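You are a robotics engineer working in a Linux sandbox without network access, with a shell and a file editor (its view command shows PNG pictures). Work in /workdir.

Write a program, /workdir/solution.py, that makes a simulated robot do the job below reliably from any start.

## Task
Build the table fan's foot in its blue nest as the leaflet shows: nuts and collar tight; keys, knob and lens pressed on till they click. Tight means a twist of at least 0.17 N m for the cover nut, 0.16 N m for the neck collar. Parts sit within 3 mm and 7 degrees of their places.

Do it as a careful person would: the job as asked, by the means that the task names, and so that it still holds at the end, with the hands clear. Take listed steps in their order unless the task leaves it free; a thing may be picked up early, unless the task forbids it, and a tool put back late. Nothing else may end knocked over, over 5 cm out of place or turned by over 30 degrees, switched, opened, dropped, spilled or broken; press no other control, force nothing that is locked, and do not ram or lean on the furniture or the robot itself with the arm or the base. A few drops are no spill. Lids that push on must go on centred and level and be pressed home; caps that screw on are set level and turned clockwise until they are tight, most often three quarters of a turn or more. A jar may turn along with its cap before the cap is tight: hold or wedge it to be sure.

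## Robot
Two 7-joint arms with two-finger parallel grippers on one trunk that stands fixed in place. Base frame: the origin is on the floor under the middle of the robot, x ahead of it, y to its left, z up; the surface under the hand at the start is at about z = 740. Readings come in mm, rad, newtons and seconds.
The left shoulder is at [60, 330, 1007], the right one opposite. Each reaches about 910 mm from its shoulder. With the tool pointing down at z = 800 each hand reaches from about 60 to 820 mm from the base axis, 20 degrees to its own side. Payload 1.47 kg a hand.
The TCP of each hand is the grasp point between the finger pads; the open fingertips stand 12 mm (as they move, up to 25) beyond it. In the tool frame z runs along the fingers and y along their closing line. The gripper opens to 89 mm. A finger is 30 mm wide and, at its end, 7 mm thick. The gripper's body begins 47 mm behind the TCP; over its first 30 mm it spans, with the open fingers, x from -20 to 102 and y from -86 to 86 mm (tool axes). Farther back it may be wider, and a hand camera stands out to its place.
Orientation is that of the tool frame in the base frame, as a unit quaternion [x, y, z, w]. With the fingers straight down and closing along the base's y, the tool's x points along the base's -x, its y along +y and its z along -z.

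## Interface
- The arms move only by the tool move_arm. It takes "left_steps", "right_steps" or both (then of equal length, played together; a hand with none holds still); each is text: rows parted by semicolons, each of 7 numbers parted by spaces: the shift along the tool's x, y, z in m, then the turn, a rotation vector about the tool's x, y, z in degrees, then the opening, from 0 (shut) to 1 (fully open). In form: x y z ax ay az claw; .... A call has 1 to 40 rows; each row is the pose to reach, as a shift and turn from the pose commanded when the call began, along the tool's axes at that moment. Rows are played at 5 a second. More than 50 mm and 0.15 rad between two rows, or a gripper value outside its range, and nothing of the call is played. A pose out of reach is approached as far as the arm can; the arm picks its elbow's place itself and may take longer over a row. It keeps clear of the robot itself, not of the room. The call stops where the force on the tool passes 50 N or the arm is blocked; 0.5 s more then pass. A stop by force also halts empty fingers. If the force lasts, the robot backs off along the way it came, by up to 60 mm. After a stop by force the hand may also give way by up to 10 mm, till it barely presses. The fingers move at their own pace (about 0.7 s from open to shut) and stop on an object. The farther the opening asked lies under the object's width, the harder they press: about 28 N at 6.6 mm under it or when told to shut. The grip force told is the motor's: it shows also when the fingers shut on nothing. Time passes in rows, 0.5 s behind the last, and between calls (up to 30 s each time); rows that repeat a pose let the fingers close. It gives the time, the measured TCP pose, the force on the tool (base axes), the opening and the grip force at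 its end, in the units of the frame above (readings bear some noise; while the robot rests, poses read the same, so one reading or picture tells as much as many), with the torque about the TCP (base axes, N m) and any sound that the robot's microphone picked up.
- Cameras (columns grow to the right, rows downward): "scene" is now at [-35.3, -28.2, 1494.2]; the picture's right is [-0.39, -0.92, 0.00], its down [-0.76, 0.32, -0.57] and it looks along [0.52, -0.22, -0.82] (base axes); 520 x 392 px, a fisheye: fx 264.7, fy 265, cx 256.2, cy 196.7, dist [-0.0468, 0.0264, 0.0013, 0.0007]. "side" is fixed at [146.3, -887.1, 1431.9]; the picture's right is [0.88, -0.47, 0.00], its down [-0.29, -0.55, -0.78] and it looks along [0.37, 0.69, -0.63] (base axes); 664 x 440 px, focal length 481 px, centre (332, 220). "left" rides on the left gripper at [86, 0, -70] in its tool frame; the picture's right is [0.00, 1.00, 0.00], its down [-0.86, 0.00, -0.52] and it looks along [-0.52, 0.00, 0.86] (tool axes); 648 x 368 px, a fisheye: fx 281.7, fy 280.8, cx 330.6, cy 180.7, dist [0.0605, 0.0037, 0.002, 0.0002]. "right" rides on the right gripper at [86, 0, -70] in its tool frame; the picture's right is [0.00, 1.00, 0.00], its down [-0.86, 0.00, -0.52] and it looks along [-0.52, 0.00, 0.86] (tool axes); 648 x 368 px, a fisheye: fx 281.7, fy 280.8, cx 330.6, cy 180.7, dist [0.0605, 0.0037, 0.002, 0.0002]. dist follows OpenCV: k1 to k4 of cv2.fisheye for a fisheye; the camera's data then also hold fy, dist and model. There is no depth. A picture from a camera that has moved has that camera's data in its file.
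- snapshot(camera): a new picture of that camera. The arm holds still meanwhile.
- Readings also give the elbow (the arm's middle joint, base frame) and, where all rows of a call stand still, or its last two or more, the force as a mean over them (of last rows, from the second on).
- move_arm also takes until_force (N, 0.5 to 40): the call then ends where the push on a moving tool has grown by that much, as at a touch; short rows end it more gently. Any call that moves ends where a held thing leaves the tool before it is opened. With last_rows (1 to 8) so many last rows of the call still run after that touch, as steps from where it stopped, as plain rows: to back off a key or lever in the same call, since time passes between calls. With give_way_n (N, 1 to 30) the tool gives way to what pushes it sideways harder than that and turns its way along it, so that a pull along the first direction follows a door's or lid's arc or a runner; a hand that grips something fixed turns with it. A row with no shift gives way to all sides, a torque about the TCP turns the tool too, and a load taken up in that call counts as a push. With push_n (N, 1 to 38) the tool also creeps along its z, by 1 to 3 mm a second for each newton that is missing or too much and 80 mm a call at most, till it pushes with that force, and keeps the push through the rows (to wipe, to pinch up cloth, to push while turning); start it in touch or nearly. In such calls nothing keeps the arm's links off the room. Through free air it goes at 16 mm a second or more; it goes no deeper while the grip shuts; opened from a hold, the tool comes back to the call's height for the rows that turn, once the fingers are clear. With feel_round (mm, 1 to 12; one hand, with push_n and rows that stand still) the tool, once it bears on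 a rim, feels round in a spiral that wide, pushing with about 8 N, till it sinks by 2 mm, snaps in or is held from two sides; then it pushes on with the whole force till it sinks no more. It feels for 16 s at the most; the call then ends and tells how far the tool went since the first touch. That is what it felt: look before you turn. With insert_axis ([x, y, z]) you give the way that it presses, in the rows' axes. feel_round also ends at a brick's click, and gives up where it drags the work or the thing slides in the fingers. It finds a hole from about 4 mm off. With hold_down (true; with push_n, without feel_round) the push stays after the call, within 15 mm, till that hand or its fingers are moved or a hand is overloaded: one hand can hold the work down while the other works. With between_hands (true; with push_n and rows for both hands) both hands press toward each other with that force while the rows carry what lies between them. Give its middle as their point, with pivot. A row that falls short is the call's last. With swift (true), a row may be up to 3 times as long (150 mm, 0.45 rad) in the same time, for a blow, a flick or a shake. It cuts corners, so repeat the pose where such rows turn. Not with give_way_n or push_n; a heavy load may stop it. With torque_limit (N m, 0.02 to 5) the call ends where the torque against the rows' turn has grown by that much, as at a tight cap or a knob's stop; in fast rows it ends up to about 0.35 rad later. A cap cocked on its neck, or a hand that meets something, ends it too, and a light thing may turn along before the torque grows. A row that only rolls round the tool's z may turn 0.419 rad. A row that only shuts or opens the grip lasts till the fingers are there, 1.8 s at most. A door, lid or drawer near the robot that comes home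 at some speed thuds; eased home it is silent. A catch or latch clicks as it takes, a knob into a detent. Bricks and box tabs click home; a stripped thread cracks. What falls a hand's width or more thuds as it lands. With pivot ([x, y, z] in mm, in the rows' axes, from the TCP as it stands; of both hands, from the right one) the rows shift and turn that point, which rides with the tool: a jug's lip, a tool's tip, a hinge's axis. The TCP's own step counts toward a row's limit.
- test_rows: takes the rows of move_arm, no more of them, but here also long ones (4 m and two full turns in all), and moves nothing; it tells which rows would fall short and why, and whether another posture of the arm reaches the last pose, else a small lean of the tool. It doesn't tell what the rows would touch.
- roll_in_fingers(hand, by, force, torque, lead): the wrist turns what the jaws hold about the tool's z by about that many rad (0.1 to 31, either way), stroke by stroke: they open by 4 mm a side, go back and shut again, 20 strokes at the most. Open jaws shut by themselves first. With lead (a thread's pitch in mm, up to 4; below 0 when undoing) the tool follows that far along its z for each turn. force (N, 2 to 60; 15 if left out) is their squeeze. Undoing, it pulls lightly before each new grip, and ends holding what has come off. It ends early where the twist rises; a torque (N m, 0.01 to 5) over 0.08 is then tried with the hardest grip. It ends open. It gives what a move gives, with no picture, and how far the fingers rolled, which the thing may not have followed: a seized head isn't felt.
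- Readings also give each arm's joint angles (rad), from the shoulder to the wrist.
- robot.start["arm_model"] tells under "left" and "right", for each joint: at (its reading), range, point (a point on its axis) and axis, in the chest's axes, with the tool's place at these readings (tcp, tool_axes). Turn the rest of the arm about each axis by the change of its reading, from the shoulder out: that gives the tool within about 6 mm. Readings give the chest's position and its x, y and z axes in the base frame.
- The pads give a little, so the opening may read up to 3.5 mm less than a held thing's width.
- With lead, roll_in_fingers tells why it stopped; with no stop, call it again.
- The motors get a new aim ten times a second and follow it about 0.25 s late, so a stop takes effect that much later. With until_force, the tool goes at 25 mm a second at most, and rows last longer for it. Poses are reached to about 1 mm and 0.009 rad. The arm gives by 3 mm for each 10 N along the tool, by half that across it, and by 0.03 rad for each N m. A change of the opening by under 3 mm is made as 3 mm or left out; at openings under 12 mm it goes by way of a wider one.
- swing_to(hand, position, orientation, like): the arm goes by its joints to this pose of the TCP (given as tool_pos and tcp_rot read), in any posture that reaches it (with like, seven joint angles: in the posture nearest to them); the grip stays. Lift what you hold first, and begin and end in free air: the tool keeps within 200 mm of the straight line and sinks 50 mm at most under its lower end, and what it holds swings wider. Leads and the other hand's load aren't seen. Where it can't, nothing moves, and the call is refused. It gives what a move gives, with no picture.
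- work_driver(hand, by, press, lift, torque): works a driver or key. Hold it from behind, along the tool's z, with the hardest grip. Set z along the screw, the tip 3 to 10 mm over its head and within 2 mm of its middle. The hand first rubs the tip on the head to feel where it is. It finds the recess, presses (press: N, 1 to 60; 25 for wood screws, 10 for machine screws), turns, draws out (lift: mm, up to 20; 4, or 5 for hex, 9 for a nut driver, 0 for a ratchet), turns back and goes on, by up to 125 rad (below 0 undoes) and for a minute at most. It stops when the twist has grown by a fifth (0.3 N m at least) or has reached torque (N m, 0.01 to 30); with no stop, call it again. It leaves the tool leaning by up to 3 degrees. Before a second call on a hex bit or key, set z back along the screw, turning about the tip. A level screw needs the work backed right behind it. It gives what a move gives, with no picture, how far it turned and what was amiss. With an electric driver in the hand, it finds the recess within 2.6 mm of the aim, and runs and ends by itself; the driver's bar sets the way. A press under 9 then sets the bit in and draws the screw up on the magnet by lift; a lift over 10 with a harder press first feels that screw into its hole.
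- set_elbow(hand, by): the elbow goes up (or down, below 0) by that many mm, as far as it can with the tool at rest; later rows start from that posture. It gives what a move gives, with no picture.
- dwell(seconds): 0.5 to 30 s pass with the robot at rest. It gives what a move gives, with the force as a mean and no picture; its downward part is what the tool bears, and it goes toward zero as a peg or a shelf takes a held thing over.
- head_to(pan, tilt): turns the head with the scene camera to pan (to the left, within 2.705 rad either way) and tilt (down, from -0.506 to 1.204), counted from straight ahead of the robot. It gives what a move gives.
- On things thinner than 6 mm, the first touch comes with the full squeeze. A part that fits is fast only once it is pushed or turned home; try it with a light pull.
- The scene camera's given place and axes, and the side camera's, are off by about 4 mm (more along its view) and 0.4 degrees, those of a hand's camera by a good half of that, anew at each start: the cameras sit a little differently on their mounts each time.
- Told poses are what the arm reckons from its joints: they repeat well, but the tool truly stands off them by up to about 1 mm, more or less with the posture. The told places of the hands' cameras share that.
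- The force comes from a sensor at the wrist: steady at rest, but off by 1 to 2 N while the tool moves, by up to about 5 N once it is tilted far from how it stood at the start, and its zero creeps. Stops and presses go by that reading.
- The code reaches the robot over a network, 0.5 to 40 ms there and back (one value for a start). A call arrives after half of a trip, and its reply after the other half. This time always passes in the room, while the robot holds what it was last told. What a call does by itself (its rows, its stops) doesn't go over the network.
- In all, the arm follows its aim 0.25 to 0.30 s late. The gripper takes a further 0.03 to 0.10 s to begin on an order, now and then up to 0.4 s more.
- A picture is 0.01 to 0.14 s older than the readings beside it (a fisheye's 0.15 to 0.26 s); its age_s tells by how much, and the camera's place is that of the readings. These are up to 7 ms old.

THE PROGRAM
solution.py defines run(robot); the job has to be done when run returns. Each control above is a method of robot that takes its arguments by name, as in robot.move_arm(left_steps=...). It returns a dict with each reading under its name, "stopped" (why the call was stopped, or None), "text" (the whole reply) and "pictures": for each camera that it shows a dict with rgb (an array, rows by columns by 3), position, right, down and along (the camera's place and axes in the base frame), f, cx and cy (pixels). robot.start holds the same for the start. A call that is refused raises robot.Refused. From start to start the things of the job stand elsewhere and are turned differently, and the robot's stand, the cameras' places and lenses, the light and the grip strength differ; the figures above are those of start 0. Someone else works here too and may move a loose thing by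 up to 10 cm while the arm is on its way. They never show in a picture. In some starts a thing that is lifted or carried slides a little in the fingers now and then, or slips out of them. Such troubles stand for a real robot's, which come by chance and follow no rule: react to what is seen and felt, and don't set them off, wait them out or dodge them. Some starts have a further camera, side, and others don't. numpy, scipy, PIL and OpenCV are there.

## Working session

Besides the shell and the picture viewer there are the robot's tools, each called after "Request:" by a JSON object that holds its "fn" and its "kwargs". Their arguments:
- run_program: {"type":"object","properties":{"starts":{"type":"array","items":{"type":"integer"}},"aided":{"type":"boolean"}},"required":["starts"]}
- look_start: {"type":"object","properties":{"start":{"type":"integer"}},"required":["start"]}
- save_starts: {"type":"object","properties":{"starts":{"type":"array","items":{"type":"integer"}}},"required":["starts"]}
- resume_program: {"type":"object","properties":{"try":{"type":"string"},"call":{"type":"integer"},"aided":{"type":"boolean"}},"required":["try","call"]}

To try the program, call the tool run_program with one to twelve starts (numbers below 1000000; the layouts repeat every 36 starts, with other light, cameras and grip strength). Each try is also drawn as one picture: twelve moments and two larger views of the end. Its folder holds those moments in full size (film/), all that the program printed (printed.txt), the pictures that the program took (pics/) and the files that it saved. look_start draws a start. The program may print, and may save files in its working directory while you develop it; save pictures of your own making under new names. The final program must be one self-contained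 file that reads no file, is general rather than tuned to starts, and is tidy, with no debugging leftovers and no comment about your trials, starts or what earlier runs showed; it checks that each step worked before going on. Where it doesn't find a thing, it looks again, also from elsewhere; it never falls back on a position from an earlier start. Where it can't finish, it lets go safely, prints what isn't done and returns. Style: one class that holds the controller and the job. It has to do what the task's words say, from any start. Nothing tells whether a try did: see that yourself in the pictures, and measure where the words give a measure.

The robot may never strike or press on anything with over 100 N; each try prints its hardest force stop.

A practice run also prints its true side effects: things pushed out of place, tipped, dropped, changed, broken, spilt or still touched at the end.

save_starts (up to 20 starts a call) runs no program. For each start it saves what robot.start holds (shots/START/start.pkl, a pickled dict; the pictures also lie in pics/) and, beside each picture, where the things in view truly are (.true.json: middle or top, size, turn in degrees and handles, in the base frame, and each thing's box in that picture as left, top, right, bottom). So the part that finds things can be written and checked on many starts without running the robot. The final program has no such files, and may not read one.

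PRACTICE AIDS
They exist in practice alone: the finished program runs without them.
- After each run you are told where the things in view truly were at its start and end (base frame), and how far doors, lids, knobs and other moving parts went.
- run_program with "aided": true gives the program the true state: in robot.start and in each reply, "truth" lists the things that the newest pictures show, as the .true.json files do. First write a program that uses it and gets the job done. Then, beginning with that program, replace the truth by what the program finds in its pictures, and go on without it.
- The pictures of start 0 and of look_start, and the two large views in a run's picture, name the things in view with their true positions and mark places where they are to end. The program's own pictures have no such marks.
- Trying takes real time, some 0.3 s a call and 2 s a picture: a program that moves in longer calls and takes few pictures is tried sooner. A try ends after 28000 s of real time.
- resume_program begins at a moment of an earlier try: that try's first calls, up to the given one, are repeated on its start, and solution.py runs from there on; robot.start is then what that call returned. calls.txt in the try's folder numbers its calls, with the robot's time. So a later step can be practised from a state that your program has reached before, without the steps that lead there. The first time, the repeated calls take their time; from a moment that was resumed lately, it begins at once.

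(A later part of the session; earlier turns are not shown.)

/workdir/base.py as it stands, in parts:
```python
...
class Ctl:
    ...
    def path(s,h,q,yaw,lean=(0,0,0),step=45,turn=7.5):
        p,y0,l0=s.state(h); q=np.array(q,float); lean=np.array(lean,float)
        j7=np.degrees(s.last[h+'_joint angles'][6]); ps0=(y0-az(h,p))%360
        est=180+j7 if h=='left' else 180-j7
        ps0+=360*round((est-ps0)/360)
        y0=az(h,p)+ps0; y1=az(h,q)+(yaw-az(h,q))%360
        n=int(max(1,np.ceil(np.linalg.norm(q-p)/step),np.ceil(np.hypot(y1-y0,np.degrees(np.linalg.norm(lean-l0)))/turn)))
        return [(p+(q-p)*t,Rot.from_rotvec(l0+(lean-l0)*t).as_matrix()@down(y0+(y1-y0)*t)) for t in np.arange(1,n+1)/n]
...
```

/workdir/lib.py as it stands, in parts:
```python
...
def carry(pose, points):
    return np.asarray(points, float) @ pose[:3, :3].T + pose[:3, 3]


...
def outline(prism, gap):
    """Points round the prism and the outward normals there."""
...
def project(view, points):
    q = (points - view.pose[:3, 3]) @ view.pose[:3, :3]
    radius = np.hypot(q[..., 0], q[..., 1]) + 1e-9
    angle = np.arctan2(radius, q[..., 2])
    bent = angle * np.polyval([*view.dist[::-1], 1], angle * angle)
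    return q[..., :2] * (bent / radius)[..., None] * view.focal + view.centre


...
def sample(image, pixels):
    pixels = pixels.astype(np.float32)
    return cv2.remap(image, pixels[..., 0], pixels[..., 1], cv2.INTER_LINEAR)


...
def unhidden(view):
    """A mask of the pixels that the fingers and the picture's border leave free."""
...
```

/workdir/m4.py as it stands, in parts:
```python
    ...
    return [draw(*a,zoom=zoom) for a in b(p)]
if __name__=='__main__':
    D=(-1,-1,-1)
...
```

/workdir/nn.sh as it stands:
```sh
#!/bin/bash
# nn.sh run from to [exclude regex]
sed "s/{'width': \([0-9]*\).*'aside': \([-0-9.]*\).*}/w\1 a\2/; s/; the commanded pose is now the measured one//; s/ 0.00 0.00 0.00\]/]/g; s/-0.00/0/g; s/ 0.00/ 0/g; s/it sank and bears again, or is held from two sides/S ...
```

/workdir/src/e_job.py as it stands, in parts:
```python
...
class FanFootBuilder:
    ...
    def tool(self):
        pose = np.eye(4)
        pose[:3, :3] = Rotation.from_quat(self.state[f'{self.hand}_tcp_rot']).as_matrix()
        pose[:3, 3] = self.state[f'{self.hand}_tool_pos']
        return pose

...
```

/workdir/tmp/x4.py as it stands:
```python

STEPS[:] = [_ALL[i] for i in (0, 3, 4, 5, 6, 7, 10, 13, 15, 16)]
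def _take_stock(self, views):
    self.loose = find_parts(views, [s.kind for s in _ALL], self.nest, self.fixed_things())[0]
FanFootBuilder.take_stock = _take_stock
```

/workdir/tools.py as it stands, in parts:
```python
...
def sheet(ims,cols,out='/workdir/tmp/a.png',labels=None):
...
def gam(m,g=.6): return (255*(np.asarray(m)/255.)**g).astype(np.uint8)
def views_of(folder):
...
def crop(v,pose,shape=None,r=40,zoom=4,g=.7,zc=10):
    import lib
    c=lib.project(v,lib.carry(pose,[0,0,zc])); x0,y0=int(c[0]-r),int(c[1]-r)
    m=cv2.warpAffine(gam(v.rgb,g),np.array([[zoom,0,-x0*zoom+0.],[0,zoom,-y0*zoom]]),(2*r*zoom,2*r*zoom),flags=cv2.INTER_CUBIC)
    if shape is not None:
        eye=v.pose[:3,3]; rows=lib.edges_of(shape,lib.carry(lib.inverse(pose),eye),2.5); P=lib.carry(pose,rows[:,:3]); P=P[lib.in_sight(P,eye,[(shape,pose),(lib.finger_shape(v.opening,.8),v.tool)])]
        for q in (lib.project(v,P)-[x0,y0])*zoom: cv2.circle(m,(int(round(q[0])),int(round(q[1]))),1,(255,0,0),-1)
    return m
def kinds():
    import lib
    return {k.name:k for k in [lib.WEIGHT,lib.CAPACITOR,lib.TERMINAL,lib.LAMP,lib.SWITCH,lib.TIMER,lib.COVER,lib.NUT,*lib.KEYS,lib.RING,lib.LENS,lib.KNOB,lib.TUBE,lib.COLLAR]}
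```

Request:
{"fn": "run_program", "kwargs": {"starts": [2,12,10]}}

```text
start 2: the program ran to its end; ended at 914 s after 569 calls; force stops 0; side effects: none; picture: runs/014_start2/film.png
truly, at the start (base frame, mm): iron weight middle [390.0, 356.0, 750.0], turned 91.0 degrees; iron weight middle [617.0, 187.0, 750.0], turned 177.0 degrees; run capacitor middle [531.0, 427.0, 756.0], turned -162.0 degrees; terminal block middle [352.0, -100.0, 749.0], turned -36.0 degrees; speed switch middle [440.0, 278.0, 764.0], turned -167.0 degrees; clockwork timer middle [687.0, 314.0, 766.0], turned 9.0 degrees; pilot lamp middle [410.0, 197.0, 763.0], turned 90.0 degrees; top cover middle [587.0, -358.0, 770.0], turned 85.0 degrees; trim ring middle [426.0, -442.0, 744.0], turned -62.0 degrees; neck tube middle [425.0, -259.0, 775.0], turned 177.0 degrees; cover nut middle [466.0, 185.0, 746.0], turned -22.0 degrees; cover nut middle [587.0, 496.0, 746.0], turned -45.0 degrees; piano key middle [356.0, -48.0, 747.0], turned 35.0 degrees; piano key middle [559.0, 183.0, 747.0], turned -108.0 degrees; piano key middle [461.0, -304.0, 747.0], turned -98.0 degrees; piano key middle [489.0, 229.0, 747.0], turned -87.0 degrees
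truly, at the end (base frame, mm): iron weight middle [390.0, 356.0, 750.0], turned 91.0 degrees; iron weight middle [521.0, 68.0, 766.0], turned 177.0 degrees; run capacitor middle [531.0, 427.0, 756.0], turned -162.0 degrees; terminal block middle [479.0, 52.0, 765.0], turned 90.0 degrees; speed switch middle [442.0, 34.0, 780.0], turned -90.0 degrees; clockwork timer middle [448.0, -62.0, 782.0], turned -90.0 degrees; pilot lamp middle [481.0, -8.0, 779.0], turned 66.0 degrees; top cover middle [484.0, 0.0, 786.0], turned -90.0 degrees; trim ring middle [426.0, -442.0, 744.0], turned -62.0 degrees; neck tube middle [425.0, -259.0, 775.0], turned 177.0 degrees; cover nut middle [466.0, 185.0, 746.0], turned -22.0 degrees; cover nut middle [587.0, 496.0, 746.0], turned -45.0 degrees; piano key middle [443.0, 67.0, 803.0], turned 90.0 degrees; piano key middle [559.0, 183.0, 747.0], turned -108.0 degrees; piano key middle [461.0, -304.0, 747.0], turned -98.0 degrees; piano key middle [442.0, 1.0, 803.0], turned -90.0 degrees
the terminal block did not go in
built 10 real 1016 cpu 24

start 12: the program ran to its end; ended at 692 s after 456 calls; force stops 0; side effects: none; picture: runs/014_start12/film.png
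truly, at the start (base frame, mm): iron weight middle [402.0, 342.0, 750.0], turned -114.0 degrees; iron weight middle [747.0, 361.0, 750.0], turned 11.0 degrees; run capacitor middle [525.0, 325.0, 756.0], turned 135.0 degrees; terminal block middle [408.0, 440.0, 749.0], turned 118.0 degrees; speed switch middle [755.0, 44.0, 764.0], turned -81.0 degrees; clockwork timer middle [728.0, 139.0, 766.0], turned 167.0 degrees; pilot lamp middle [435.0, 283.0, 763.0], turned 72.0 degrees; top cover middle [670.0, -238.0, 770.0], turned -90.0 degrees; trim ring middle [420.0, -331.0, 744.0], turned 93.0 degrees; neck tube middle [554.0, -242.0, 775.0], turned -16.0 degrees; cover nut middle [705.0, 279.0, 746.0], turned 54.0 degrees; cover nut middle [503.0, 479.0, 746.0], turned 151.0 degrees; piano key middle [649.0, -69.0, 747.0], turned 138.0 degrees; piano key middle [505.0, -119.0, 747.0], turned 34.0 degrees; piano key middle [389.0, 66.0, 747.0], turned -41.0 degrees; piano key middle [451.0, -145.0, 747.0], turned -124.0 degrees
truly, at the end (base frame, mm): iron weight middle [571.0, 117.0, 766.0], turned -123.0 degrees; iron weight middle [747.0, 361.0, 750.0], turned 11.0 degrees; run capacitor middle [525.0, 325.0, 756.0], turned 135.0 degrees; terminal block middle [529.0, 102.0, 765.0], turned 89.0 degrees; speed switch middle [492.0, 84.0, 780.0], turned -90.0 degrees; clockwork timer middle [498.0, -12.0, 782.0], turned -90.0 degrees; pilot lamp middle [530.0, 42.0, 779.0], turned 51.0 degrees; top cover middle [535.0, 50.0, 786.0], turned -90.0 degrees; trim ring middle [420.0, -331.0, 744.0], turned 93.0 degrees; neck tube middle [554.0, -242.0, 775.0], turned -16.0 degrees; cover nut middle [705.0, 279.0, 746.0], turned 54.0 degrees; cover nut middle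 [503.0, 479.0, 746.0], turned 151.0 degrees; piano key middle [492.0, 117.0, 803.0], turned -91.0 degrees; piano key middle [505.0, -119.0, 747.0], turned 34.0 degrees; piano key middle [389.0, 66.0, 747.0], turned -41.0 degrees; piano key middle [492.0, 51.0, 803.0], turned -90.0 degrees
built 10 real 739 cpu 23

start 10: the program crashed; ended at 554 s after 344 calls; force stops 0; side effects: none; picture: runs/014_start10/film.png
truly, at the start (base frame, mm): iron weight middle [702.0, 324.0, 750.0], turned -110.0 degrees; iron weight middle [635.0, 238.0, 750.0], turned 63.0 degrees; run capacitor middle [423.0, 409.0, 756.0], turned 170.0 degrees; terminal block middle [688.0, 171.0, 749.0], turned 26.0 degrees; speed switch middle [521.0, 259.0, 764.0], turned -96.0 degrees; clockwork timer middle [486.0, 349.0, 766.0], turned 168.0 degrees; pilot lamp middle [415.0, 275.0, 763.0], turned -165.0 degrees; top cover middle [739.0, -305.0, 770.0], turned 26.0 degrees; trim ring middle [534.0, -325.0, 744.0], turned 163.0 degrees; neck tube middle [714.0, -99.0, 775.0], turned -37.0 degrees; cover nut middle [408.0, -60.0, 746.0], turned 129.0 degrees; cover nut middle [387.0, 53.0, 746.0], turned 28.0 degrees; piano key middle [449.0, -247.0, 747.0], turned -164.0 degrees; piano key middle [403.0, 143.0, 747.0], turned -84.0 degrees; piano key middle [635.0, -166.0, 747.0], turned -162.0 degrees; piano key middle [536.0, -211.0, 747.0], turned -113.0 degrees
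truly, at the end (base frame, mm): iron weight middle [703.0, 325.0, 750.0], turned -110.0 degrees; iron weight middle [570.0, 118.0, 766.0], turned 64.0 degrees; run capacitor middle [423.0, 409.0, 756.0], turned 170.0 degrees; terminal block middle [529.0, 102.0, 765.0], turned 90.0 degrees; speed switch middle [492.0, 84.0, 780.0], turned -90.0 degrees; clockwork timer middle [499.0, -13.0, 782.0], turned -180.0 degrees; pilot lamp middle [531.0, 41.0, 779.0], turned 180.0 degrees; top cover middle [719.0, -309.0, 770.0], turned 20.0 degrees; trim ring middle [534.0, -325.0, 744.0], turned 163.0 degrees; neck tube middle [714.0, -99.0, 775.0], turned -37.0 degrees; cover nut middle [408.0, -60.0, 746.0], turned 129.0 degrees; cover nut middle [387.0, 53.0, 746.0], turned 28.0 degrees; piano key middle [448.0, -247.0, 747.0], turned -164.0 degrees; piano key middle [403.0, 143.0, 747.0], turned -84.0 degrees; piano key middle [635.0, -166.0, 747.0], turned -162.0 degrees; piano key middle [536.0, -211.0, 747.0], turned -113.0 degrees
the weight slipped out
the red key slipped out
the cover did not go in
built 5 real 624 cpu 35
Traceback (most recent call last):
  File "solution.py", line 1260, in carry_out
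    return action(step, plan, nest)
  File "solution.py", line 1220, in assemble
    self.lower(step, goal, idle)
    ~~~~~~~~~~^^^^^^^^^^^^^^^^^^
  File "solution.py", line 1142, in lower
    raise Trouble(f'the {step.kind.name} did not go in')
<run_path>.Trouble: the cover did not go in

During handling of the above exception, another exception occurred:

Traceback (most recent call last):
  File "solution.py", line 1358, in run
    b.build()
    ~~~~~~~^^
  File "solution.py", line 1303, in build
    self.carry_out(step, self.assemble)
    ~~~~~~~~~~~~~~^^^^^^^^^^^^^^^^^^^^^
  File "solution.py", line 1268, in carry_out
    self.set_down(plan.pick)
    ~~~~~~~~~~~~~^^^^^^^^^^^
  File "solution.py", line 1103, in set_down
    self.travel(goal)
    ~~~~~~~~~~~^^^^^^
  File "solution.py", line 902, in travel
    self.go(goal, rest=rest)
    ~~~~~~~^^^^^^^^^^^^^^^^^
  File "solution.py", line 906, in go
    if self.move(goal, **options):
       ~~~~~~~~~^^^^^^^^^^^^^^^^^
  File "solution.py", line 847, in move
    return self.play(moves + moves[-1:] * rest, **options)
           ~~~~~~~~~^^^^^^^^^^^^^^^^^^^^^^^^^^^^^^^^^^^^^^
  File "solution.py", line 826, in play
    raise Trouble(f'the {name} slipped out')
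<run_path>.Trouble: the cover slipped out
```

```bash
cd /workdir
./nn.sh 014_start10 0 99999 'seen\|astride\|  nest\|SANK' 190 | cut -c1-
```

```text
  32.2 #19 calibrated [535.7 49.2 740.0 0 0 -90.2] 0.68 [0.58 0.23 1.03 0.08 0.04 0.29]
  71.7 #46 calibrated [535.3 50.1 739.9 0 0 -89.9] 0.64 [1.78 -0.83 -0.46 0.11 0.18 -0.30]
  84.2 #58 weight left w46 a0 0 True [701.6 324.9 739.9] 11.00
 109.8 #66   gripped 46.00 [-0.08 -0.16 0] 0.61 [0.19 0.39 0.43 0.11 -0.23 0.46]
 112.3 #68     >> stopped in row 4 (left hand): the held thing left the tool
 112.3 #68 TROUBLE the weight slipped out
 112.3 #69 weight left w46 a0 0 True [635.1 237.9 739.9] 11.00
 125.5 #79   gripped 45.60 [0.07 -0.04 0] 0.61 [0.46 -0.04 0.31 0 0 -0.02]
 132.2 #85   in hand 45.60 [-0.10 -0.17 0] 0.44
 145.6 #90   lowered [0.12 -0.65 -0.78 0.10 -0.12 -0.35] [-0.13 -0.18 0]
 152.8 #97   inspected [-0.48 0.10 -0.57] 0.41 221
 152.8 #97 terminal block left w36 a0 0 True [688.4 171.4 739.9 0 0 24.07] 10.04
 165.3 #106   gripped 35.90 [0.54 -0.58 0 0 0 0.73] 0.57 [0.59 -0.73 0.06 0 0 0.73]
 173.1 #112   in hand 35.90 [-0.30 0.14 0 0 0 -1.16] 0.62
 181.0 #117   lowered [-0.31 0.22 -0.13 0 0 -0.33] [-0.20 0.40 -0.40]
 188.0 #124   inspected [-0.34 -0.07 -0.40 0 0 -0.45] 0.66 208
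 188.0 #124 lamp left w12 a0 0 True [415.5 274.9 739.9] 10.92
 204.5 #136   gripped 12.10 [-1.31 -0.33 0] 0.18 [-1.55 -1.34 -0.32 -0.34 -0.03 0.33]
 212.1 #142   in hand 12.10 [-0.39 0.30 0] 0.14
 214.8 #143   lowered [-0.55 0.45 -10.41 0.24 -0.42 -0.03] [-0.26 0.15 -0.30]
 217.8 #145   pushed [-1.13 1.25 0.39 0.19 -0.17 -0.03] [-2.93 2.34 -9.40]
 229.7 #156   inspected [-0.10 -0.20 -0.28] 0.64 206
 229.7 #156 switch left w24 a0 0 True [521.3 258.4 739.9 0 0 84.1] 10.07
 242.2 #164   gripped 24.20 [-0.25 0.34 0 0 0 -0.18] 0.79 [-0.95 0.19 -0.34 -0.09 0.24 -0.18]
 249.6 #170   in hand 24.20 [-0.14 -0.19 0 0 0 -0.54] 0.67
 257.9 #175   lowered [-0.11 -0.41 -0.09 0 0.16 0.13] [-0.30 0.20 -0.40]
 265.1 #182   inspected [-0.65 0.91 -1.79 0 0 -0.18] 0.91 271
 265.1 #182 red key right w24 a0 0 True [450.0 -247.4 739.9 0 0 15.21] 11.00
 286.6 #196   gripped 24.20 [-0.29 0.13 0 0 0 0.36] 0.39 [0.26 -0.18 0.25 0 0 0.36]
 289.1 #198     >> stopped in row 4 (right hand): the held thing left the tool
 289.1 #198 TROUBLE the red key slipped out
 319.1 #227 red key right w24 a0 0 True [448.3 -247.3 739.9 0 0 15.67] 11.00
 348.4 #237   gripped 24.20 [-0.13 0 0 0 0 0.19] 0.49 [0.17 0.28 -0.22 -0.11 0.02 0.19]
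 356.2 #243   in hand 24.20 [-0.21 0.90 0 0 0 -0.36] 0.68
 373.8 #256   tried (np.float64(0.0), np.float64(0.0)) [0.18 -0.30 4.65 0.16 -0.16 -0.11] 3.90 [0.00 -0.30 0]
 379.4 #258   sinking 7.80 [-0.10 -0.50 -0.20] False
 393.0 #264   set down [448.5 -247.4 739.8 -0.11 0.12 15.93]
 397.0 #267 timer left w40 a0 0 True [487.1 349.8 739.9 0 0 77.6] 10.98
 413.5 #278   gripped 40.20 [-0.14 -0.19 0 0 0 -0.16] 0.67 [-0.41 -0.11 -0.25 -0.22 -0.14 -0.16]
 421.7 #284   in hand 40.20 [-0.40 0.01 0 0 0 0.50] 0.55
 428.7 #288   lowered [0.30 -0.12 0.71 0.34 0.11 0.16] [-0.30 -0.10 -0.90]
 435.7 #295   inspected [-0.55 0.25 -0.14 0 0 -0.24] 0.91 312
 435.7 #295 cover right w34 a0 0 True [739.3 -306.1 739.9 0 0 25.69] 10.96
 464.5 #310   gripped 33.90 [-0.28 0.11 0 0 0 0.05] 0.83 [-0.38 -0.16 -0.45 -0.11 0.03 0.05]
 474.8 #317   in hand 33.90 [1.74 -0.36 0 0 0 0.42] 0.12
 481.7 #321   lowered [-0.15 -0.34 -21.11 -0.49 0 0.22] [-0.40 -0.30 -1.60]
 484.8 #323   pushed [-0.25 -0.54 -20.81 -0.65 0.32 0.22] [-1.07 -1.14 -7.02]
 497.1 #324     >> went: [-5.3, 0.6, -5.3]
 498.3 #325   lowered [-0.85 5.26 -15.51 0.49 0.65 0.22] [-0.12 -0.18 0]
 501.4 #327   pushed [-0.85 3.86 -14.61 -0.16 0.65 0.38] [0.98 0.22 -8.89]
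 518.1 #328     >> went: [4.2, 2.6, -2.2]
 522.7 #332   lowered [-3.05 0.06 -12.81 -0.65 1.94 3.29] [0.45 -1.42 -2.10]
 525.8 #334   pushed [-3.15 -0.04 -12.51 -0.73 1.70 3.29] [0.75 -0.95 -8.09]
 542.6 #335     >> went: [-4.4, -3.4, 0.2]
 547.2 #339   felt [-0.35 4.46 -13.01 -0.41 2.03 -0.27] [-0.67 -3.90 -2.15]
 547.2 #339 TROUBLE the cover did not go in
 554.3 #344     >> stopped in row 2 (right hand): the held thing left the tool
```

```bash
cd /workdir && ./nn.sh 014_start2 0 99999 'seen\|astride\|  nest\|gripped\|in hand\|SANK' 150 | cut -c8-; echo;  ./nn.sh 014_start12 0 99999 'seen\|astride\|  nest\|gripped\|in hand\|SANK' 150 | cut -c8- | grep 'tried\|sinking\|pushed\|felt\|lowered\|press\|went'
```

```text
#19 calibrated [485.2 -0.87 739.6 0 0 -90.1] 0.68 [-0.28 0.93 -2.68 0.34 -0.04 0.41]
#46 calibrated [485.1 -0.18 739.7 0 0 -89.9] 0.71 [-0.54 0.83 1.83 0.14 0.04 0.07]
#58 weight left w46 a0 0 True [617.4 186.7 739.7] 11.00
#81   lowered [0.07 -0.16 0.19 -0.11 0.01 0.01] [0.02 0.10 0]
#88   inspected [0.51 0.11 -0.95] 0.48 222
#88 terminal block left w36 a0 0 True [352.4 -100.9 739.7 0 0 145.0] 9.78
#107   lowered [0.07 -0.14 -2.81 0.11 0 -0.08] [-0.20 0.20 -0.30]
#109   pushed [0.37 -0.05 -2.81 0.11 0.23 -0.19] [0.13 -0.02 -8.40]
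#110     >> went: [-0.5, 0.9, -0.1]
#113   lowered [-0.14 -1.34 -2.51 -0.46 0.57 -1.45] [0.68 0.81 -0.29]
#115   pushed [-0.24 -1.24 -2.41 -0.34 0.80 -1.34] [-0.91 0.12 -7.41]
#116     >> went: [0.2, -0.6, -0.2]
#120   lowered [-0.54 -1.04 -2.21 -0.46 0.80 -0.42] [2.01 1.81 -1.26]
#122   pushed [0.06 -0.54 -2.21 -0.34 0.80 -0.53] [-1.96 -0.56 -9.83]
#123     >> went: [0.2, -0.7, -0.1]
#127   felt [-0.63 -0.24 -2.41 -0.11 0.46 -0.30] [3.30 0.60 -0.37]
#127 TROUBLE the terminal block did not go in
#133   set down [352.9 -101.0 742.0 0.11 -0.11 145.1]
#136 terminal block left w36 a0 0 True [352.9 -101.0 739.7 0 0 145.1] 9.78
#158   lowered [1.22 0.67 -7.36 0.34 0 -0.01] [0 -0.30 -0.70]
#160   pushed [1.92 0.87 -6.96 0.11 0.23 -0.01] [-0.27 -0.02 -8.00]
#161     >> went: [-3.2, 0.7, -8.0]
#161   lowered [-1.49 0.38 0.84 0 0 0.22] [0.30 -0.20 0.10]
#168   inspected [0.54 -0.90 -1.21 0 0 -0.23] 0.75 207
#168 lamp left w12 a0 0 True [411.1 195.8 739.7] 10.92
#187   lowered [0.08 0.61 -10.54 0.11 -0.04 0.03] [-0.24 0.33 -0.20]
#189   pushed [-1.90 -0.21 -4.24 0.15 0.07 0.03] [1.54 0.28 0.50]
#190     >> went: [-0.1, -0.1, -0.1]
#194   lowered [-1.58 0.18 0.66 1.35 0.36 -0.44] [4.88 -1.97 -0.92]
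#205   inspected [-0.18 -0.08 -0.78] 0.80 205
#205 switch left w24 a0 0 True [440.5 277.6 739.7 0 0 13.48] 10.88
#221   lowered [0.65 0.09 -0.35 -0.24 -0.08 -0.04] [-0.40 0.20 -0.80]
#228   inspected [-0.06 0.04 -0.61 0 0 0.01] 0.92 265
#228 red key right w24 a0 0 True [357.1 -49.1 739.7 0 0 34.9] 10.99
#257   tried (np.float64(0.0), np.float64(0.0)) [-0.05 0.02 5.45 0 0 0.01] 4.40 [0.20 0.30 -0.10]
#259   sinking 6.80 [0.10 0 -0.50] False
#265   set down [357.6 -48.6 739.2 -0.23 -0.23 35.1]
#268 switch right w24 a0 0 True [443.3 33.3 755.6 0 0 -90.1] -0.28
#291   lowered [0.10 -0.03 0.41 -0.24 -0.08 -0.08] [-0.10 -0.30 -0.80]
#298   inspected [0.51 1.02 -2.37 0 0 -0.13] 0.83 270
#298 red key right w24 a0 0 True [357.6 -48.6 739.7 0 0 35.1] 10.99
#326   tried (np.float64(0.0), np.float64(0.0)) [-0.01 0.02 0.63 0 0 0.03] -0.30 [0.00 0.30 -0.50]
#332   tried (np.float64(-0.7), np.float64(0.0)) [-1.01 0.52 4.93 0.32 0 0.03] 4.00 [-0.70 0.30 -0.10]
#334   sinking 7.90 [0.10 0.30 -0.50] False
#340   set down [357.5 -48.0 739.3 -0.47 0 35.0]
#343 timer left w40 a0 0 True [687.5 314.4 739.7 0 0 8.92] 10.99
#364   lowered [-0.72 0.57 0.40 0 0.32 0.28] [-0.20 -0.10 -1.00]
#371   inspected [-0.11 -0.10 -0.15 0 0 -0.36] 0.89 306
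#371 cover right w34 a0 0 True [586.4 -358.1 739.7 0 0 85.1] 10.23
#396   lowered [-0.45 -0.63 0.17 0 0.32 -0.21] [-1.00 -0.02 -1.61]
#403   inspected [0.25 0.09 -0.21 0 0 0.49] 0.79 1121
#403 red key right w24 a0 0 True [357.5 -48.0 739.7 0 0 35.0] 10.99
#423   lowered [0.42 0.04 -0.96 -0.08 -0.08 0.19] [-0.71 -1.19 -1.70]
#424   press 8.00 825.70 [-0.81 -1.97 -7.50] False
#425     >> heard: snap
#425   press 13.33 824.50 [-1.01 -1.32 -12.30] True
#436   inspected [0.30 -1.90 -0.93 0 0 0.71] 0.45 108
#436 blue key right w24 a0 0 True [488.7 228.5 739.7 0 0 93.2] 10.83
#458   lowered [0.27 0.23 -7.74 0.40 -0.08 -0.20] [0.30 0.39 -0.60]
#460   pushed [1.07 0.82 -7.64 0.16 0 -0.28] [-0.60 -0.32 -7.20]
#461     >> went: [-3.6, 1.3, -7.6]
#461     >> heard: snap
#461   lowered [2.44 -2.70 0.06 -0.65 0 -0.11] [-0.20 0.42 -2.10]
#468   inspected [0.19 -0.89 -0.87 0 0 0.70] 0.72 108
#468 lens right w15 a0 0 True [644.2 1.79 739.7] 10.73
#493   lowered [0.85 -0.60 -2.34 -0.15 0.07 -0.09] [0.13 -0.15 -1.20]
#494   press 8.00 823.50 [-1.39 -0.25 -8.21] False
#495   press 13.33 823.10 [-1.83 -0.03 -12.82] False
#496   press 18.67 822.70 [-2.47 -0.49 -18.73] False
#497   press 24.00 822.10 [-0.96 0.21 -22.41] False
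#510   press 8.00 832.60 [-0.76 -0.26 -8.40] False
#511   press 13.00 832.60 [-1.55 -0.16 -13.31] False
#512   press 18.00 832.30 [-1.10 -0.50 -15.50] False
#513   press 23.00 832.10 [-2.06 -0.77 -22.32] False
#514     >> heard: snap
#514   press 28.00 831.00 [-1.34 -0.64 -25.91] True
#524   inspected [-0.24 1.35 0.90] 0.53 117
#524 knob right w28 a0 0 True [675.3 -87.4 739.7] 9.60
#547   lowered [0.37 -0.06 -8.10 -0.22 -0.06 -0.13] [-0.40 -0.11 -0.11]
#549   pushed [1.24 0.43 -0.50 -0.20 0.30 -0.15] [0.01 0.70 -7.30]
#553   press 8.00 830.80 [-0.66 1.25 -7.80] False
#554   press 13.33 830.60 [-1.55 1.19 -12.91] False
#555   press 18.67 830.40 [-1.73 0.94 -17.52] False
#556     >> heard: snap
#556   press 24.00 827.90 [-1.82 0.58 -22.32] True
#567   inspected [-0.04 -0.28 2.10] 0.16 112

#78   lowered [-0.14 0.68 -0.21 -0.20 0.36 -0.14] [0.09 -0.01 -0.20]
#105   lowered [0.49 -0.63 -7.09 -0.11 0 -0.27] [2.40 -0.15 -0.90]
#107   pushed [0.11 -0.02 -0.19 -0.11 0 -0.38] [1.11 0.49 -6.10]
#140   lowered [0.06 -0.21 -11.12 -0.09 -0.33 -0.27] [0.05 0.09 -0.20]
#142   pushed [-2.34 0.84 -5.52 -0.14 -0.08 -0.27] [2.18 0.59 0.10]
#143     >> went: [-0.5, 0.2, 0.0]
#147   lowered [-2.47 0.80 0.38 -0.35 0.45 -0.05] [5.76 0.95 -1.25]
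#196   lowered [0.39 -0.09 -0.68 0 -0.16 0.05] [-0.10 -0.20 -0.90]
#236   tried (np.float64(0.0), np.float64(0.0)) [0.54 -0.59 3.93 0 -0.16 0.08] 3.60 [0.20 0.10 0.40]
#238   sinking 7.90 [0.40 0.20 0.10] False
#267   lowered [0.38 0.27 0.60] [0.00 -0.90 -0.80]
#297   lowered [0.22 -0.13 0.58 0 0 0.20] [0.10 0.40 -2.10]
#324   lowered [0.07 -0.42 -1.11 0 -0.16 0.07] [-0.10 -0.20 -0.20]
#325   press 8.00 826.00 [-2.12 -1.65 -8.70] False
#326   press 13.33 825.10 [-1.91 -1.01 -12.60] True
#362   lowered [0.04 0.17 -0.55 -0.08 0.24 -0.01] [-0.10 0.10 -0.40]
#363   press 8.00 824.90 [-1.46 -0.90 -7.91] False
#364   press 13.33 823.90 [-3.35 -1.98 -13.81] True
#391   lowered [0.91 0.13 -2.46 -0.11 -0.04 0.21] [0.08 0.07 -1.10]
#392   press 8.00 823.00 [-1.07 0.12 -8.30] False
#393   press 13.33 822.40 [-2.20 0.18 -13.82] False
#394   press 18.67 821.80 [-1.89 -0.04 -18.02] True
#425   lowered [0.20 -0.28 -0.12 0 0 0.25] [0.23 0.19 -0.40]
#426   press 8.00 830.20 [-1.76 0.23 -8.20] False
#427   press 13.33 830.10 [-1.96 -0.24 -12.11] False
#428   press 18.67 830.00 [-1.38 0.33 -17.21] False
#429   press 24.00 829.70 [-1.95 0.30 -23.12] False
#440   press 8.00 841.60 [-1.29 0.16 -8.11] False
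#441   press 13.00 841.40 [-1.02 -0.34 -11.60] False
#442   press 18.00 841.30 [-2.33 -0.29 -17.70] False
#443   press 23.00 841.20 [0.27 0.90 -20.30] False
#444   press 28.00 840.20 [-2.13 0.35 -28.41] True
```

```bash
cd /workdir && cat > tmp/y5.py <<'EOF'
import sys; sys.path.insert(0,'/workdir')
from tools import *; from lib import *
V,D=views_of('runs/014_start10')
S=[v for v in V if v.time>460]
ims=[gam(v.rgb,.9) for v in S]; L=[f'{v.where[0]} {v.time}' for v in S]
V,D=views_of('runs/014_start2')
S=[v for v in V if v.step==1][2:4]
ims+=[gam(v.rgb,.8) for v in S]; L+=[f'{v.where[0]} {v.time}' for v in S]
sheet(ims,2,labels=L)
EOF
python3 tmp/y5.py; sed -n '66,68p;196,198p;310,317p;339,345p' runs/014_start10/calls.txt | tr '\n' '|'
```

```text
66 109.8 s snapshot|67 111.0 s move_arm|68 112.3 s move_arm|196 286.6 s snapshot|197 287.8 s move_arm|198 289.1 s move_arm|310 464.6 s snapshot|311 465.7 s move_arm|312 467.2 s move_arm|313 468.2 s move_arm|314 471.9 s move_arm|315 472.8 s move_arm|316 474.8 s move_arm|317 474.8 s snapshot|339 547.2 s move_arm|340 547.2 s snapshot|341 548.4 s move_arm|342 549.5 s move_arm|343 553.2 s move_arm|344 554.3 s move_arm|
```

View /workdir/tmp/a.png

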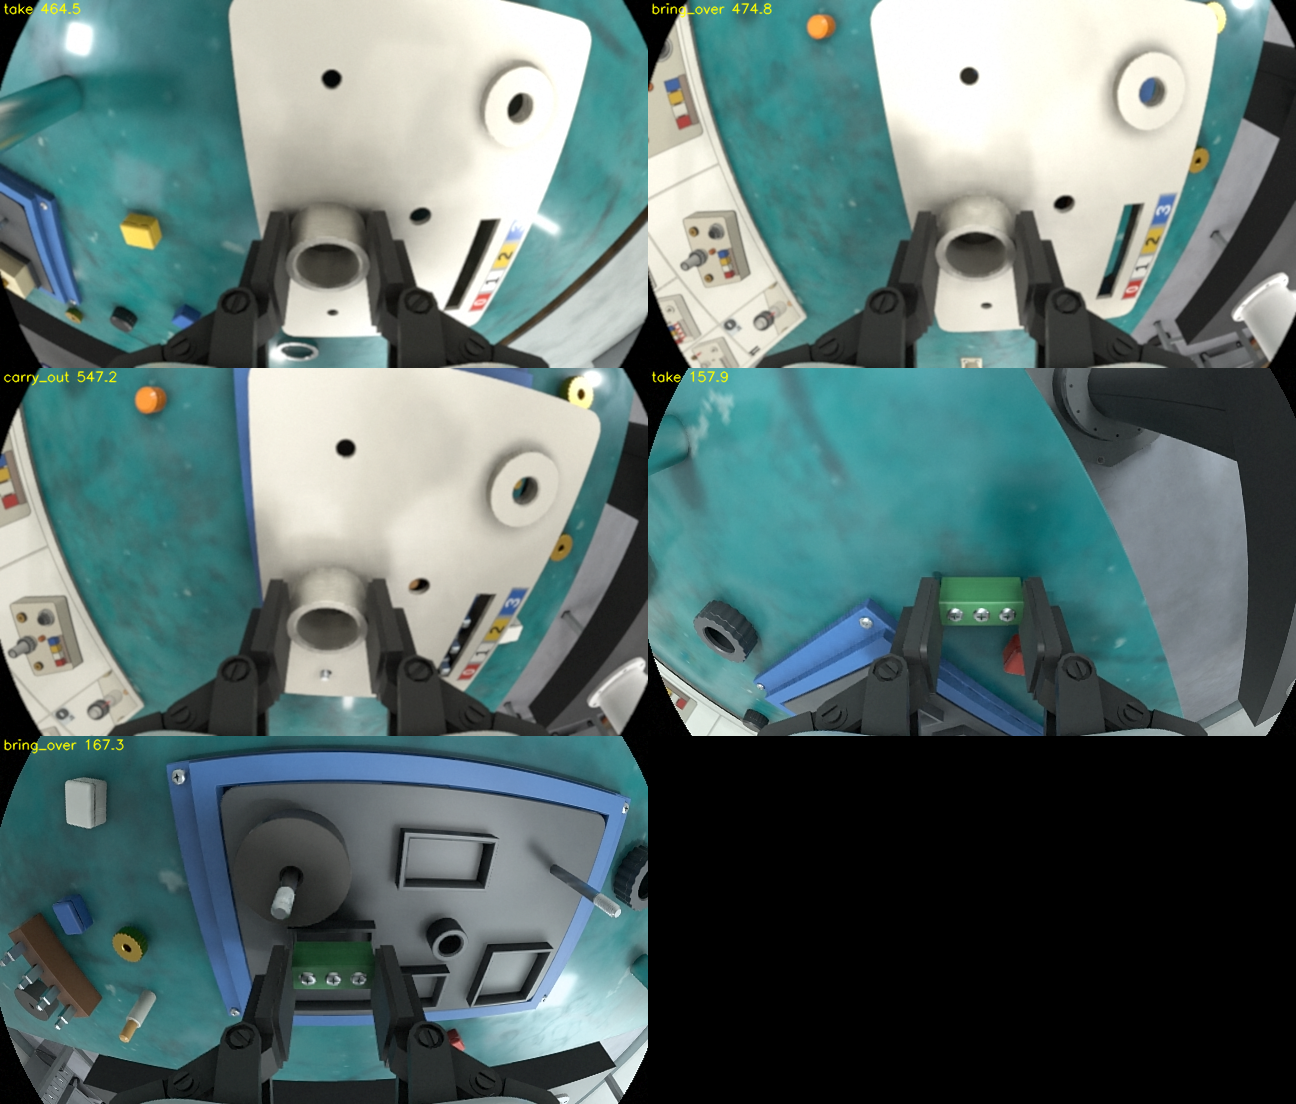

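```bash
cd /workdir && cat > pairs.py <<'EOF'
# pairs of (gripped reference, hover) views from runs
from tools import *; from lib import *
import re
def pairs(runs):
    K=kinds(); out=[]
    for r in runs:
        V,D=views_of(r); notes=open(r+'/notes.txt').read().split('\n')
        heads=[(int(m.group(1)),m.group(2)) for m in (re.match(r' *[\d.]+ #(\d+) ([a-z ]+?) (left|right) \{',l) for l in notes) if m]
        for i,v in enumerate(V):
            if v.where[0] in('insert','bring_over') and v.held is not None:
                name=[n for c,n in heads if c<=v.call][-1]
                ref=[u for u in V[:i] if u.where[0]=='take'][-1]
                for u in (ref,v): u.mask=unhidden(u)
                out.append((r.split('/')[-1],K[name],ref,v))
    return out
EOF
cat > tmp/y6.py <<'EOF'
import sys; sys.path.insert(0,'/workdir')
from pairs import *
def silhouette(view,part,pose,grow):
    mask=np.zeros(view.colour.shape[:2],np.uint8)
    for prism in part.shape:
        if not prism.hole:
            xy=outline(prism,3)[0]
            pts=np.vstack([np.c_[xy,np.full(len(xy),z)] for z in (prism.foot,prism.top)])
            cv2.fillConvexPoly(mask,cv2.convexHull(project(view,carry(pose,pts)).astype(np.int32)),1)
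    return cv2.dilate(mask,np.ones((grow,grow)))>0
def feat(v,mode):
    c=np.log(v.colour+12)
    g=cv2.Sobel(c,-1,0,1,ksize=3)/8
    if mode=='mag': return np.tanh(np.linalg.norm(g,axis=2)/0.08)[...,None]
    if mode=='sgn': return np.tanh(g/0.05)
    if mode=='tone':
        return np.dstack([np.tanh(np.linalg.norm(g,axis=2)/0.08), np.tanh(g/0.05)*0.35])
def slide(part,ref,v,mode,grow=5):
    pose=ref.tool@v.held
    m=silhouette(ref,part,pose,grow)&(ref.mask>.5)&(v.mask>.5)
    y,x=np.nonzero(m); px=np.c_[x,y].astype(np.float32)[::max(1,len(x)//20000+1)]
    A=sample(feat(ref,mode),px[None]).reshape(len(px),-1); F=feat(v,mode); A=A-A.mean(0)
    S=np.arange(-4,14.1,.25); sc=[]
    c=carry(pose,[0,0,part.face])
    for s in S:
        B=sample(F,(px+project(ref,c-[0,0,s])-project(ref,c))[None]).reshape(len(px),-1); B=B-B.mean(0)
        sc.append((A*B).sum()/np.sqrt((A*A).sum()*(B*B).sum()))
    sc=np.array(sc); k=sc.argmax()
    return S[k],sc[k],sc[np.abs(S-S[k])>1.6].max()
if __name__=='__main__':
  P=pairs(sorted(glob.glob('runs/01[024]_start*')))
  by={}
  for r,k,ref,v in P:
    by.setdefault(k.name,[]).append([slide(k,ref,v,m) for m in ('mag','sgn','tone')])
  for n,L in by.items():
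    print(n)
    for j in range(3): print('   ',' | '.join('%.1f %.2f %.2f'%l[j] for l in L).replace('0.','.'))
EOF
python3 tmp/y6.py
```

```text
weight
    -.2 .65 .39 | -.2 .62 .37 | .2 .77 .51 | -.2 .73 .40 | -.2 .76 .44 | 1.5 .70 .39 | -.2 .68 .42 | .2 .77 .50 | -.2 .78 .43
    -.2 .48 .26 | -.2 .42 .24 | .2 .62 .35 | .2 .36 .15 | .0 .50 .21 | 2.0 .50 .26 | -.2 .57 .34 | .2 .61 .36 | .0 .50 .22
    -.2 .56 .32 | -.2 .52 .30 | .2 .70 .44 | -.2 .57 .33 | -.2 .65 .35 | 2.0 .61 .38 | -.2 .62 .38 | .2 .70 .44 | -.2 .66 .34
capacitor
    .2 .71 .43 | -.2 .82 .49 | -.2 .68 .28
    .2 .44 .32 | .0 .72 .17 | .2 .54 .17
    .2 .57 .38 | .0 .75 .22 | .2 .60 .28
terminal block
    -.2 .64 .29 | -.2 .72 .30 | -.2 .74 .42 | -.2 .62 .30 | -.2 .76 .36 | 2.2 .78 .40 | -.2 .78 .49
    -.2 .38 .28 | .0 .57 .20 | -.2 .45 .21 | -.2 .36 .32 | .2 .58 .23 | 2.5 .50 .25 | .0 .53 .20
    -.2 .48 .28 | .0 .62 .22 | -.2 .58 .25 | -.2 .47 .30 | .0 .64 .27 | 2.2 .63 .28 | .0 .64 .27
lamp
    .2 .76 .28 | .2 .79 .34 | .2 .71 .30 | .2 .75 .27 | .2 .66 .30 | .2 .74 .27 | .0 .81 .28
    .2 .69 .22 | .2 .72 .24 | .2 .60 .24 | .2 .69 .24 | -.2 .66 .31 | .2 .64 .21 | .0 .83 .24
    .2 .72 .23 | .2 .75 .26 | .2 .65 .26 | .2 .73 .24 | -.2 .66 .34 | .2 .69 .21 | .0 .82 .18
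switch
    .2 .66 .36 | .0 .65 .29 | -.2 .62 .31 | .0 .67 .26 | .0 .77 .42 | .2 .67 .40 | -.2 .67 .34 | .2 .48 .24
    .0 .63 .13 | .0 .63 .11 | .0 .53 .14 | .0 .62 .18 | .0 .71 .26 | .0 .64 .14 | .0 .60 .17 | -.2 .45 .10
    .0 .64 .20 | .0 .63 .16 | .0 .57 .19 | .0 .65 .20 | .0 .74 .31 | .2 .65 .30 | .0 .63 .20 | -.2 .46 .13
timer
    .2 .77 .57 | .2 .70 .48 | .2 .76 .54 | .2 .67 .44 | .2 .64 .46 | .2 .78 .52 | .2 .67 .47
    .2 .60 .21 | .2 .52 .04 | .2 .60 .20 | .2 .54 .12 | .2 .65 .37 | .2 .60 .15 | .2 .52 .05
    .2 .70 .42 | .2 .62 .29 | .2 .69 .40 | .2 .61 .30 | .2 .64 .39 | .2 .71 .37 | .2 .61 .29
cover
    .0 .95 .76 | -.2 .85 .69 | .0 .94 .76 | 5.8 .59 .55 | 9.5 .57 .56 | .0 .95 .75 | .2 .88 .72
    .0 .92 .56 | -.2 .73 .47 | .0 .91 .56 | 5.8 .40 .31 | 8.5 .43 .38 | .0 .93 .56 | .2 .77 .51
    .0 .94 .70 | -.2 .81 .61 | .0 .93 .70 | 5.8 .53 .47 | 9.5 .52 .52 | .0 .94 .69 | .2 .84 .65
nut
    -.2 .63 .27 | -.2 .64 .28 | -.2 .71 .29 | -.2 .71 .30
    -2.8 .18 .15 | -1.0 .23 .20 | -.2 .47 .23 | .0 .22 .20
    -.2 .35 .20 | -.2 .40 .21 | -.2 .57 .22 | -.2 .45 .19
red key
    -.2 .69 .27 | -.2 .74 .35 | .2 .59 .35 | .2 .62 .38 | -.2 .76 .37 | .2 .56 .37 | -.5 .76 .58 | -.2 .79 .54 | -.2 .77 .38 | .2 .67 .42 | .2 .67 .52 | -.2 .56 .43
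    .0 .39 .27 | .0 .67 .15 | .0 .35 .16 | .0 .38 .22 | .0 .36 .30 | .0 .29 .12 | -.5 .51 .20 | .0 .61 .23 | .0 .41 .27 | .2 .41 .27 | -.2 .49 .22 | .0 .30 .10
    .0 .53 .22 | .0 .69 .20 | .2 .45 .20 | .2 .49 .26 | .0 .55 .31 | .2 .41 .23 | -.5 .63 .39 | -.2 .69 .39 | .0 .58 .29 | .2 .52 .31 | -.2 .55 .40 | -.2 .40 .21
white key
    .2 .74 .49 | .2 .61 .51 | .2 .62 .29 | .2 .59 .32 | .2 .72 .56 | .2 .64 .43
    .0 .43 .21 | -1.2 .36 .12 | .2 .59 .26 | .0 .66 .36 | .0 .46 .14 | .8 .67 .29
    .2 .60 .28 | -.8 .47 .34 | .2 .60 .28 | .0 .62 .30 | .2 .60 .34 | .5 .64 .30
yellow key
    -.2 .78 .46 | -.2 .80 .61 | .2 .75 .43 | -.2 .40 .28 | -.2 .70 .45 | -.2 .74 .36
    .0 .37 .23 | .0 .60 .25 | .2 .48 .19 | -.2 .30 .05 | .0 .29 .23 | .2 .60 .11
    -.2 .57 .28 | -.2 .69 .33 | .2 .61 .29 | -.2 .35 .13 | -.2 .51 .31 | .2 .66 .16
blue key
    -.2 .78 .52 | .2 .73 .53 | -.2 .60 .39 | -.2 .58 .39 | -.2 .60 .39 | .2 .61 .31 | -.2 .76 .39 | .2 .60 .36
    -.5 .25 .23 | -.2 .37 .13 | .2 .58 .15 | -.2 .46 .27 | .0 .42 .19 | 2.5 .34 .22 | 1.5 .27 .16 | .2 .38 .09
    -.2 .55 .34 | .0 .57 .35 | .2 .59 .19 | -.2 .51 .29 | .0 .51 .21 | .2 .38 .29 | .2 .49 .28 | .2 .48 .13
trim ring
    .0 .24 .12 | -.2 .35 .17
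    .0 .13 -.00 | .0 .13 .09
    .0 .18 .04 | -.2 .22 .06
lens
    -.2 .71 .21 | -1.5 .72 .25 | .2 .60 .12 | -.2 .58 .30 | .2 .66 .31 | -.8 .56 .41 | .2 .63 .31 | .2 .63 .22
    -3.8 .22 .14 | -1.2 .35 .15 | 2.5 .18 .13 | -4.0 .26 .23 | -4.0 .24 .16 | 6.5 .20 .19 | -3.2 .19 .18 | 11.8 .32 .12
    .0 .40 .06 | -1.5 .53 .20 | .2 .26 .12 | -.5 .38 .14 | .2 .35 .15 | -.8 .21 .11 | .2 .31 .23 | .2 .32 .19
knob
    .0 .69 .28 | .2 .77 .39 | -.2 .60 .30 | -2.8 .66 .42 | -.2 .65 .27 | -.2 .64 .31 | -.2 .65 .24 | -.2 .61 .29
    .2 .53 .24 | .0 .59 .23 | -.2 .32 .21 | -2.2 .33 .22 | .0 .44 .25 | -.2 .28 .22 | .0 .43 .26 | .2 .30 .25
    .0 .61 .19 | .0 .68 .27 | -.2 .45 .23 | -2.2 .49 .26 | -.2 .55 .22 | -.2 .45 .24 | .0 .55 .18 | -.2 .44 .23
tube
    .0 .54 .44 | .2 .54 .42
    .0 .38 .11 | -.2 .38 .07
    .0 .46 .27 | -.2 .45 .24
collar
    -.2 .59 .20 | -.2 .59 .24
    -.2 .40 .22 | -.2 .37 .19
    -.2 .50 .18 | -.2 .47 .21
```

```bash
cd /workdir
cat > tmp/y7.py <<'EOF'
import sys; sys.path.insert(0,'/workdir'); sys.path.insert(0,'/workdir/tmp')
from y6 import *
P=pairs(sorted(glob.glob('runs/01[024]_start2'))); ims=[];L=[]
for r,k,ref,v in P:
    if k.name in('knob','lens','weight'):
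        s=slide(k,ref,v,'mag')
        if abs(s[0])>.6:
            for u in (ref,v): ims.append(crop(u,u.tool@v.held,None,52,3,.6,k.face/2)); L.append(f'{r} {k.name} {s[0]}')
sheet(ims,4,labels=L)
EOF
python3 tmp/y7.py
```

```text
(no output)
```

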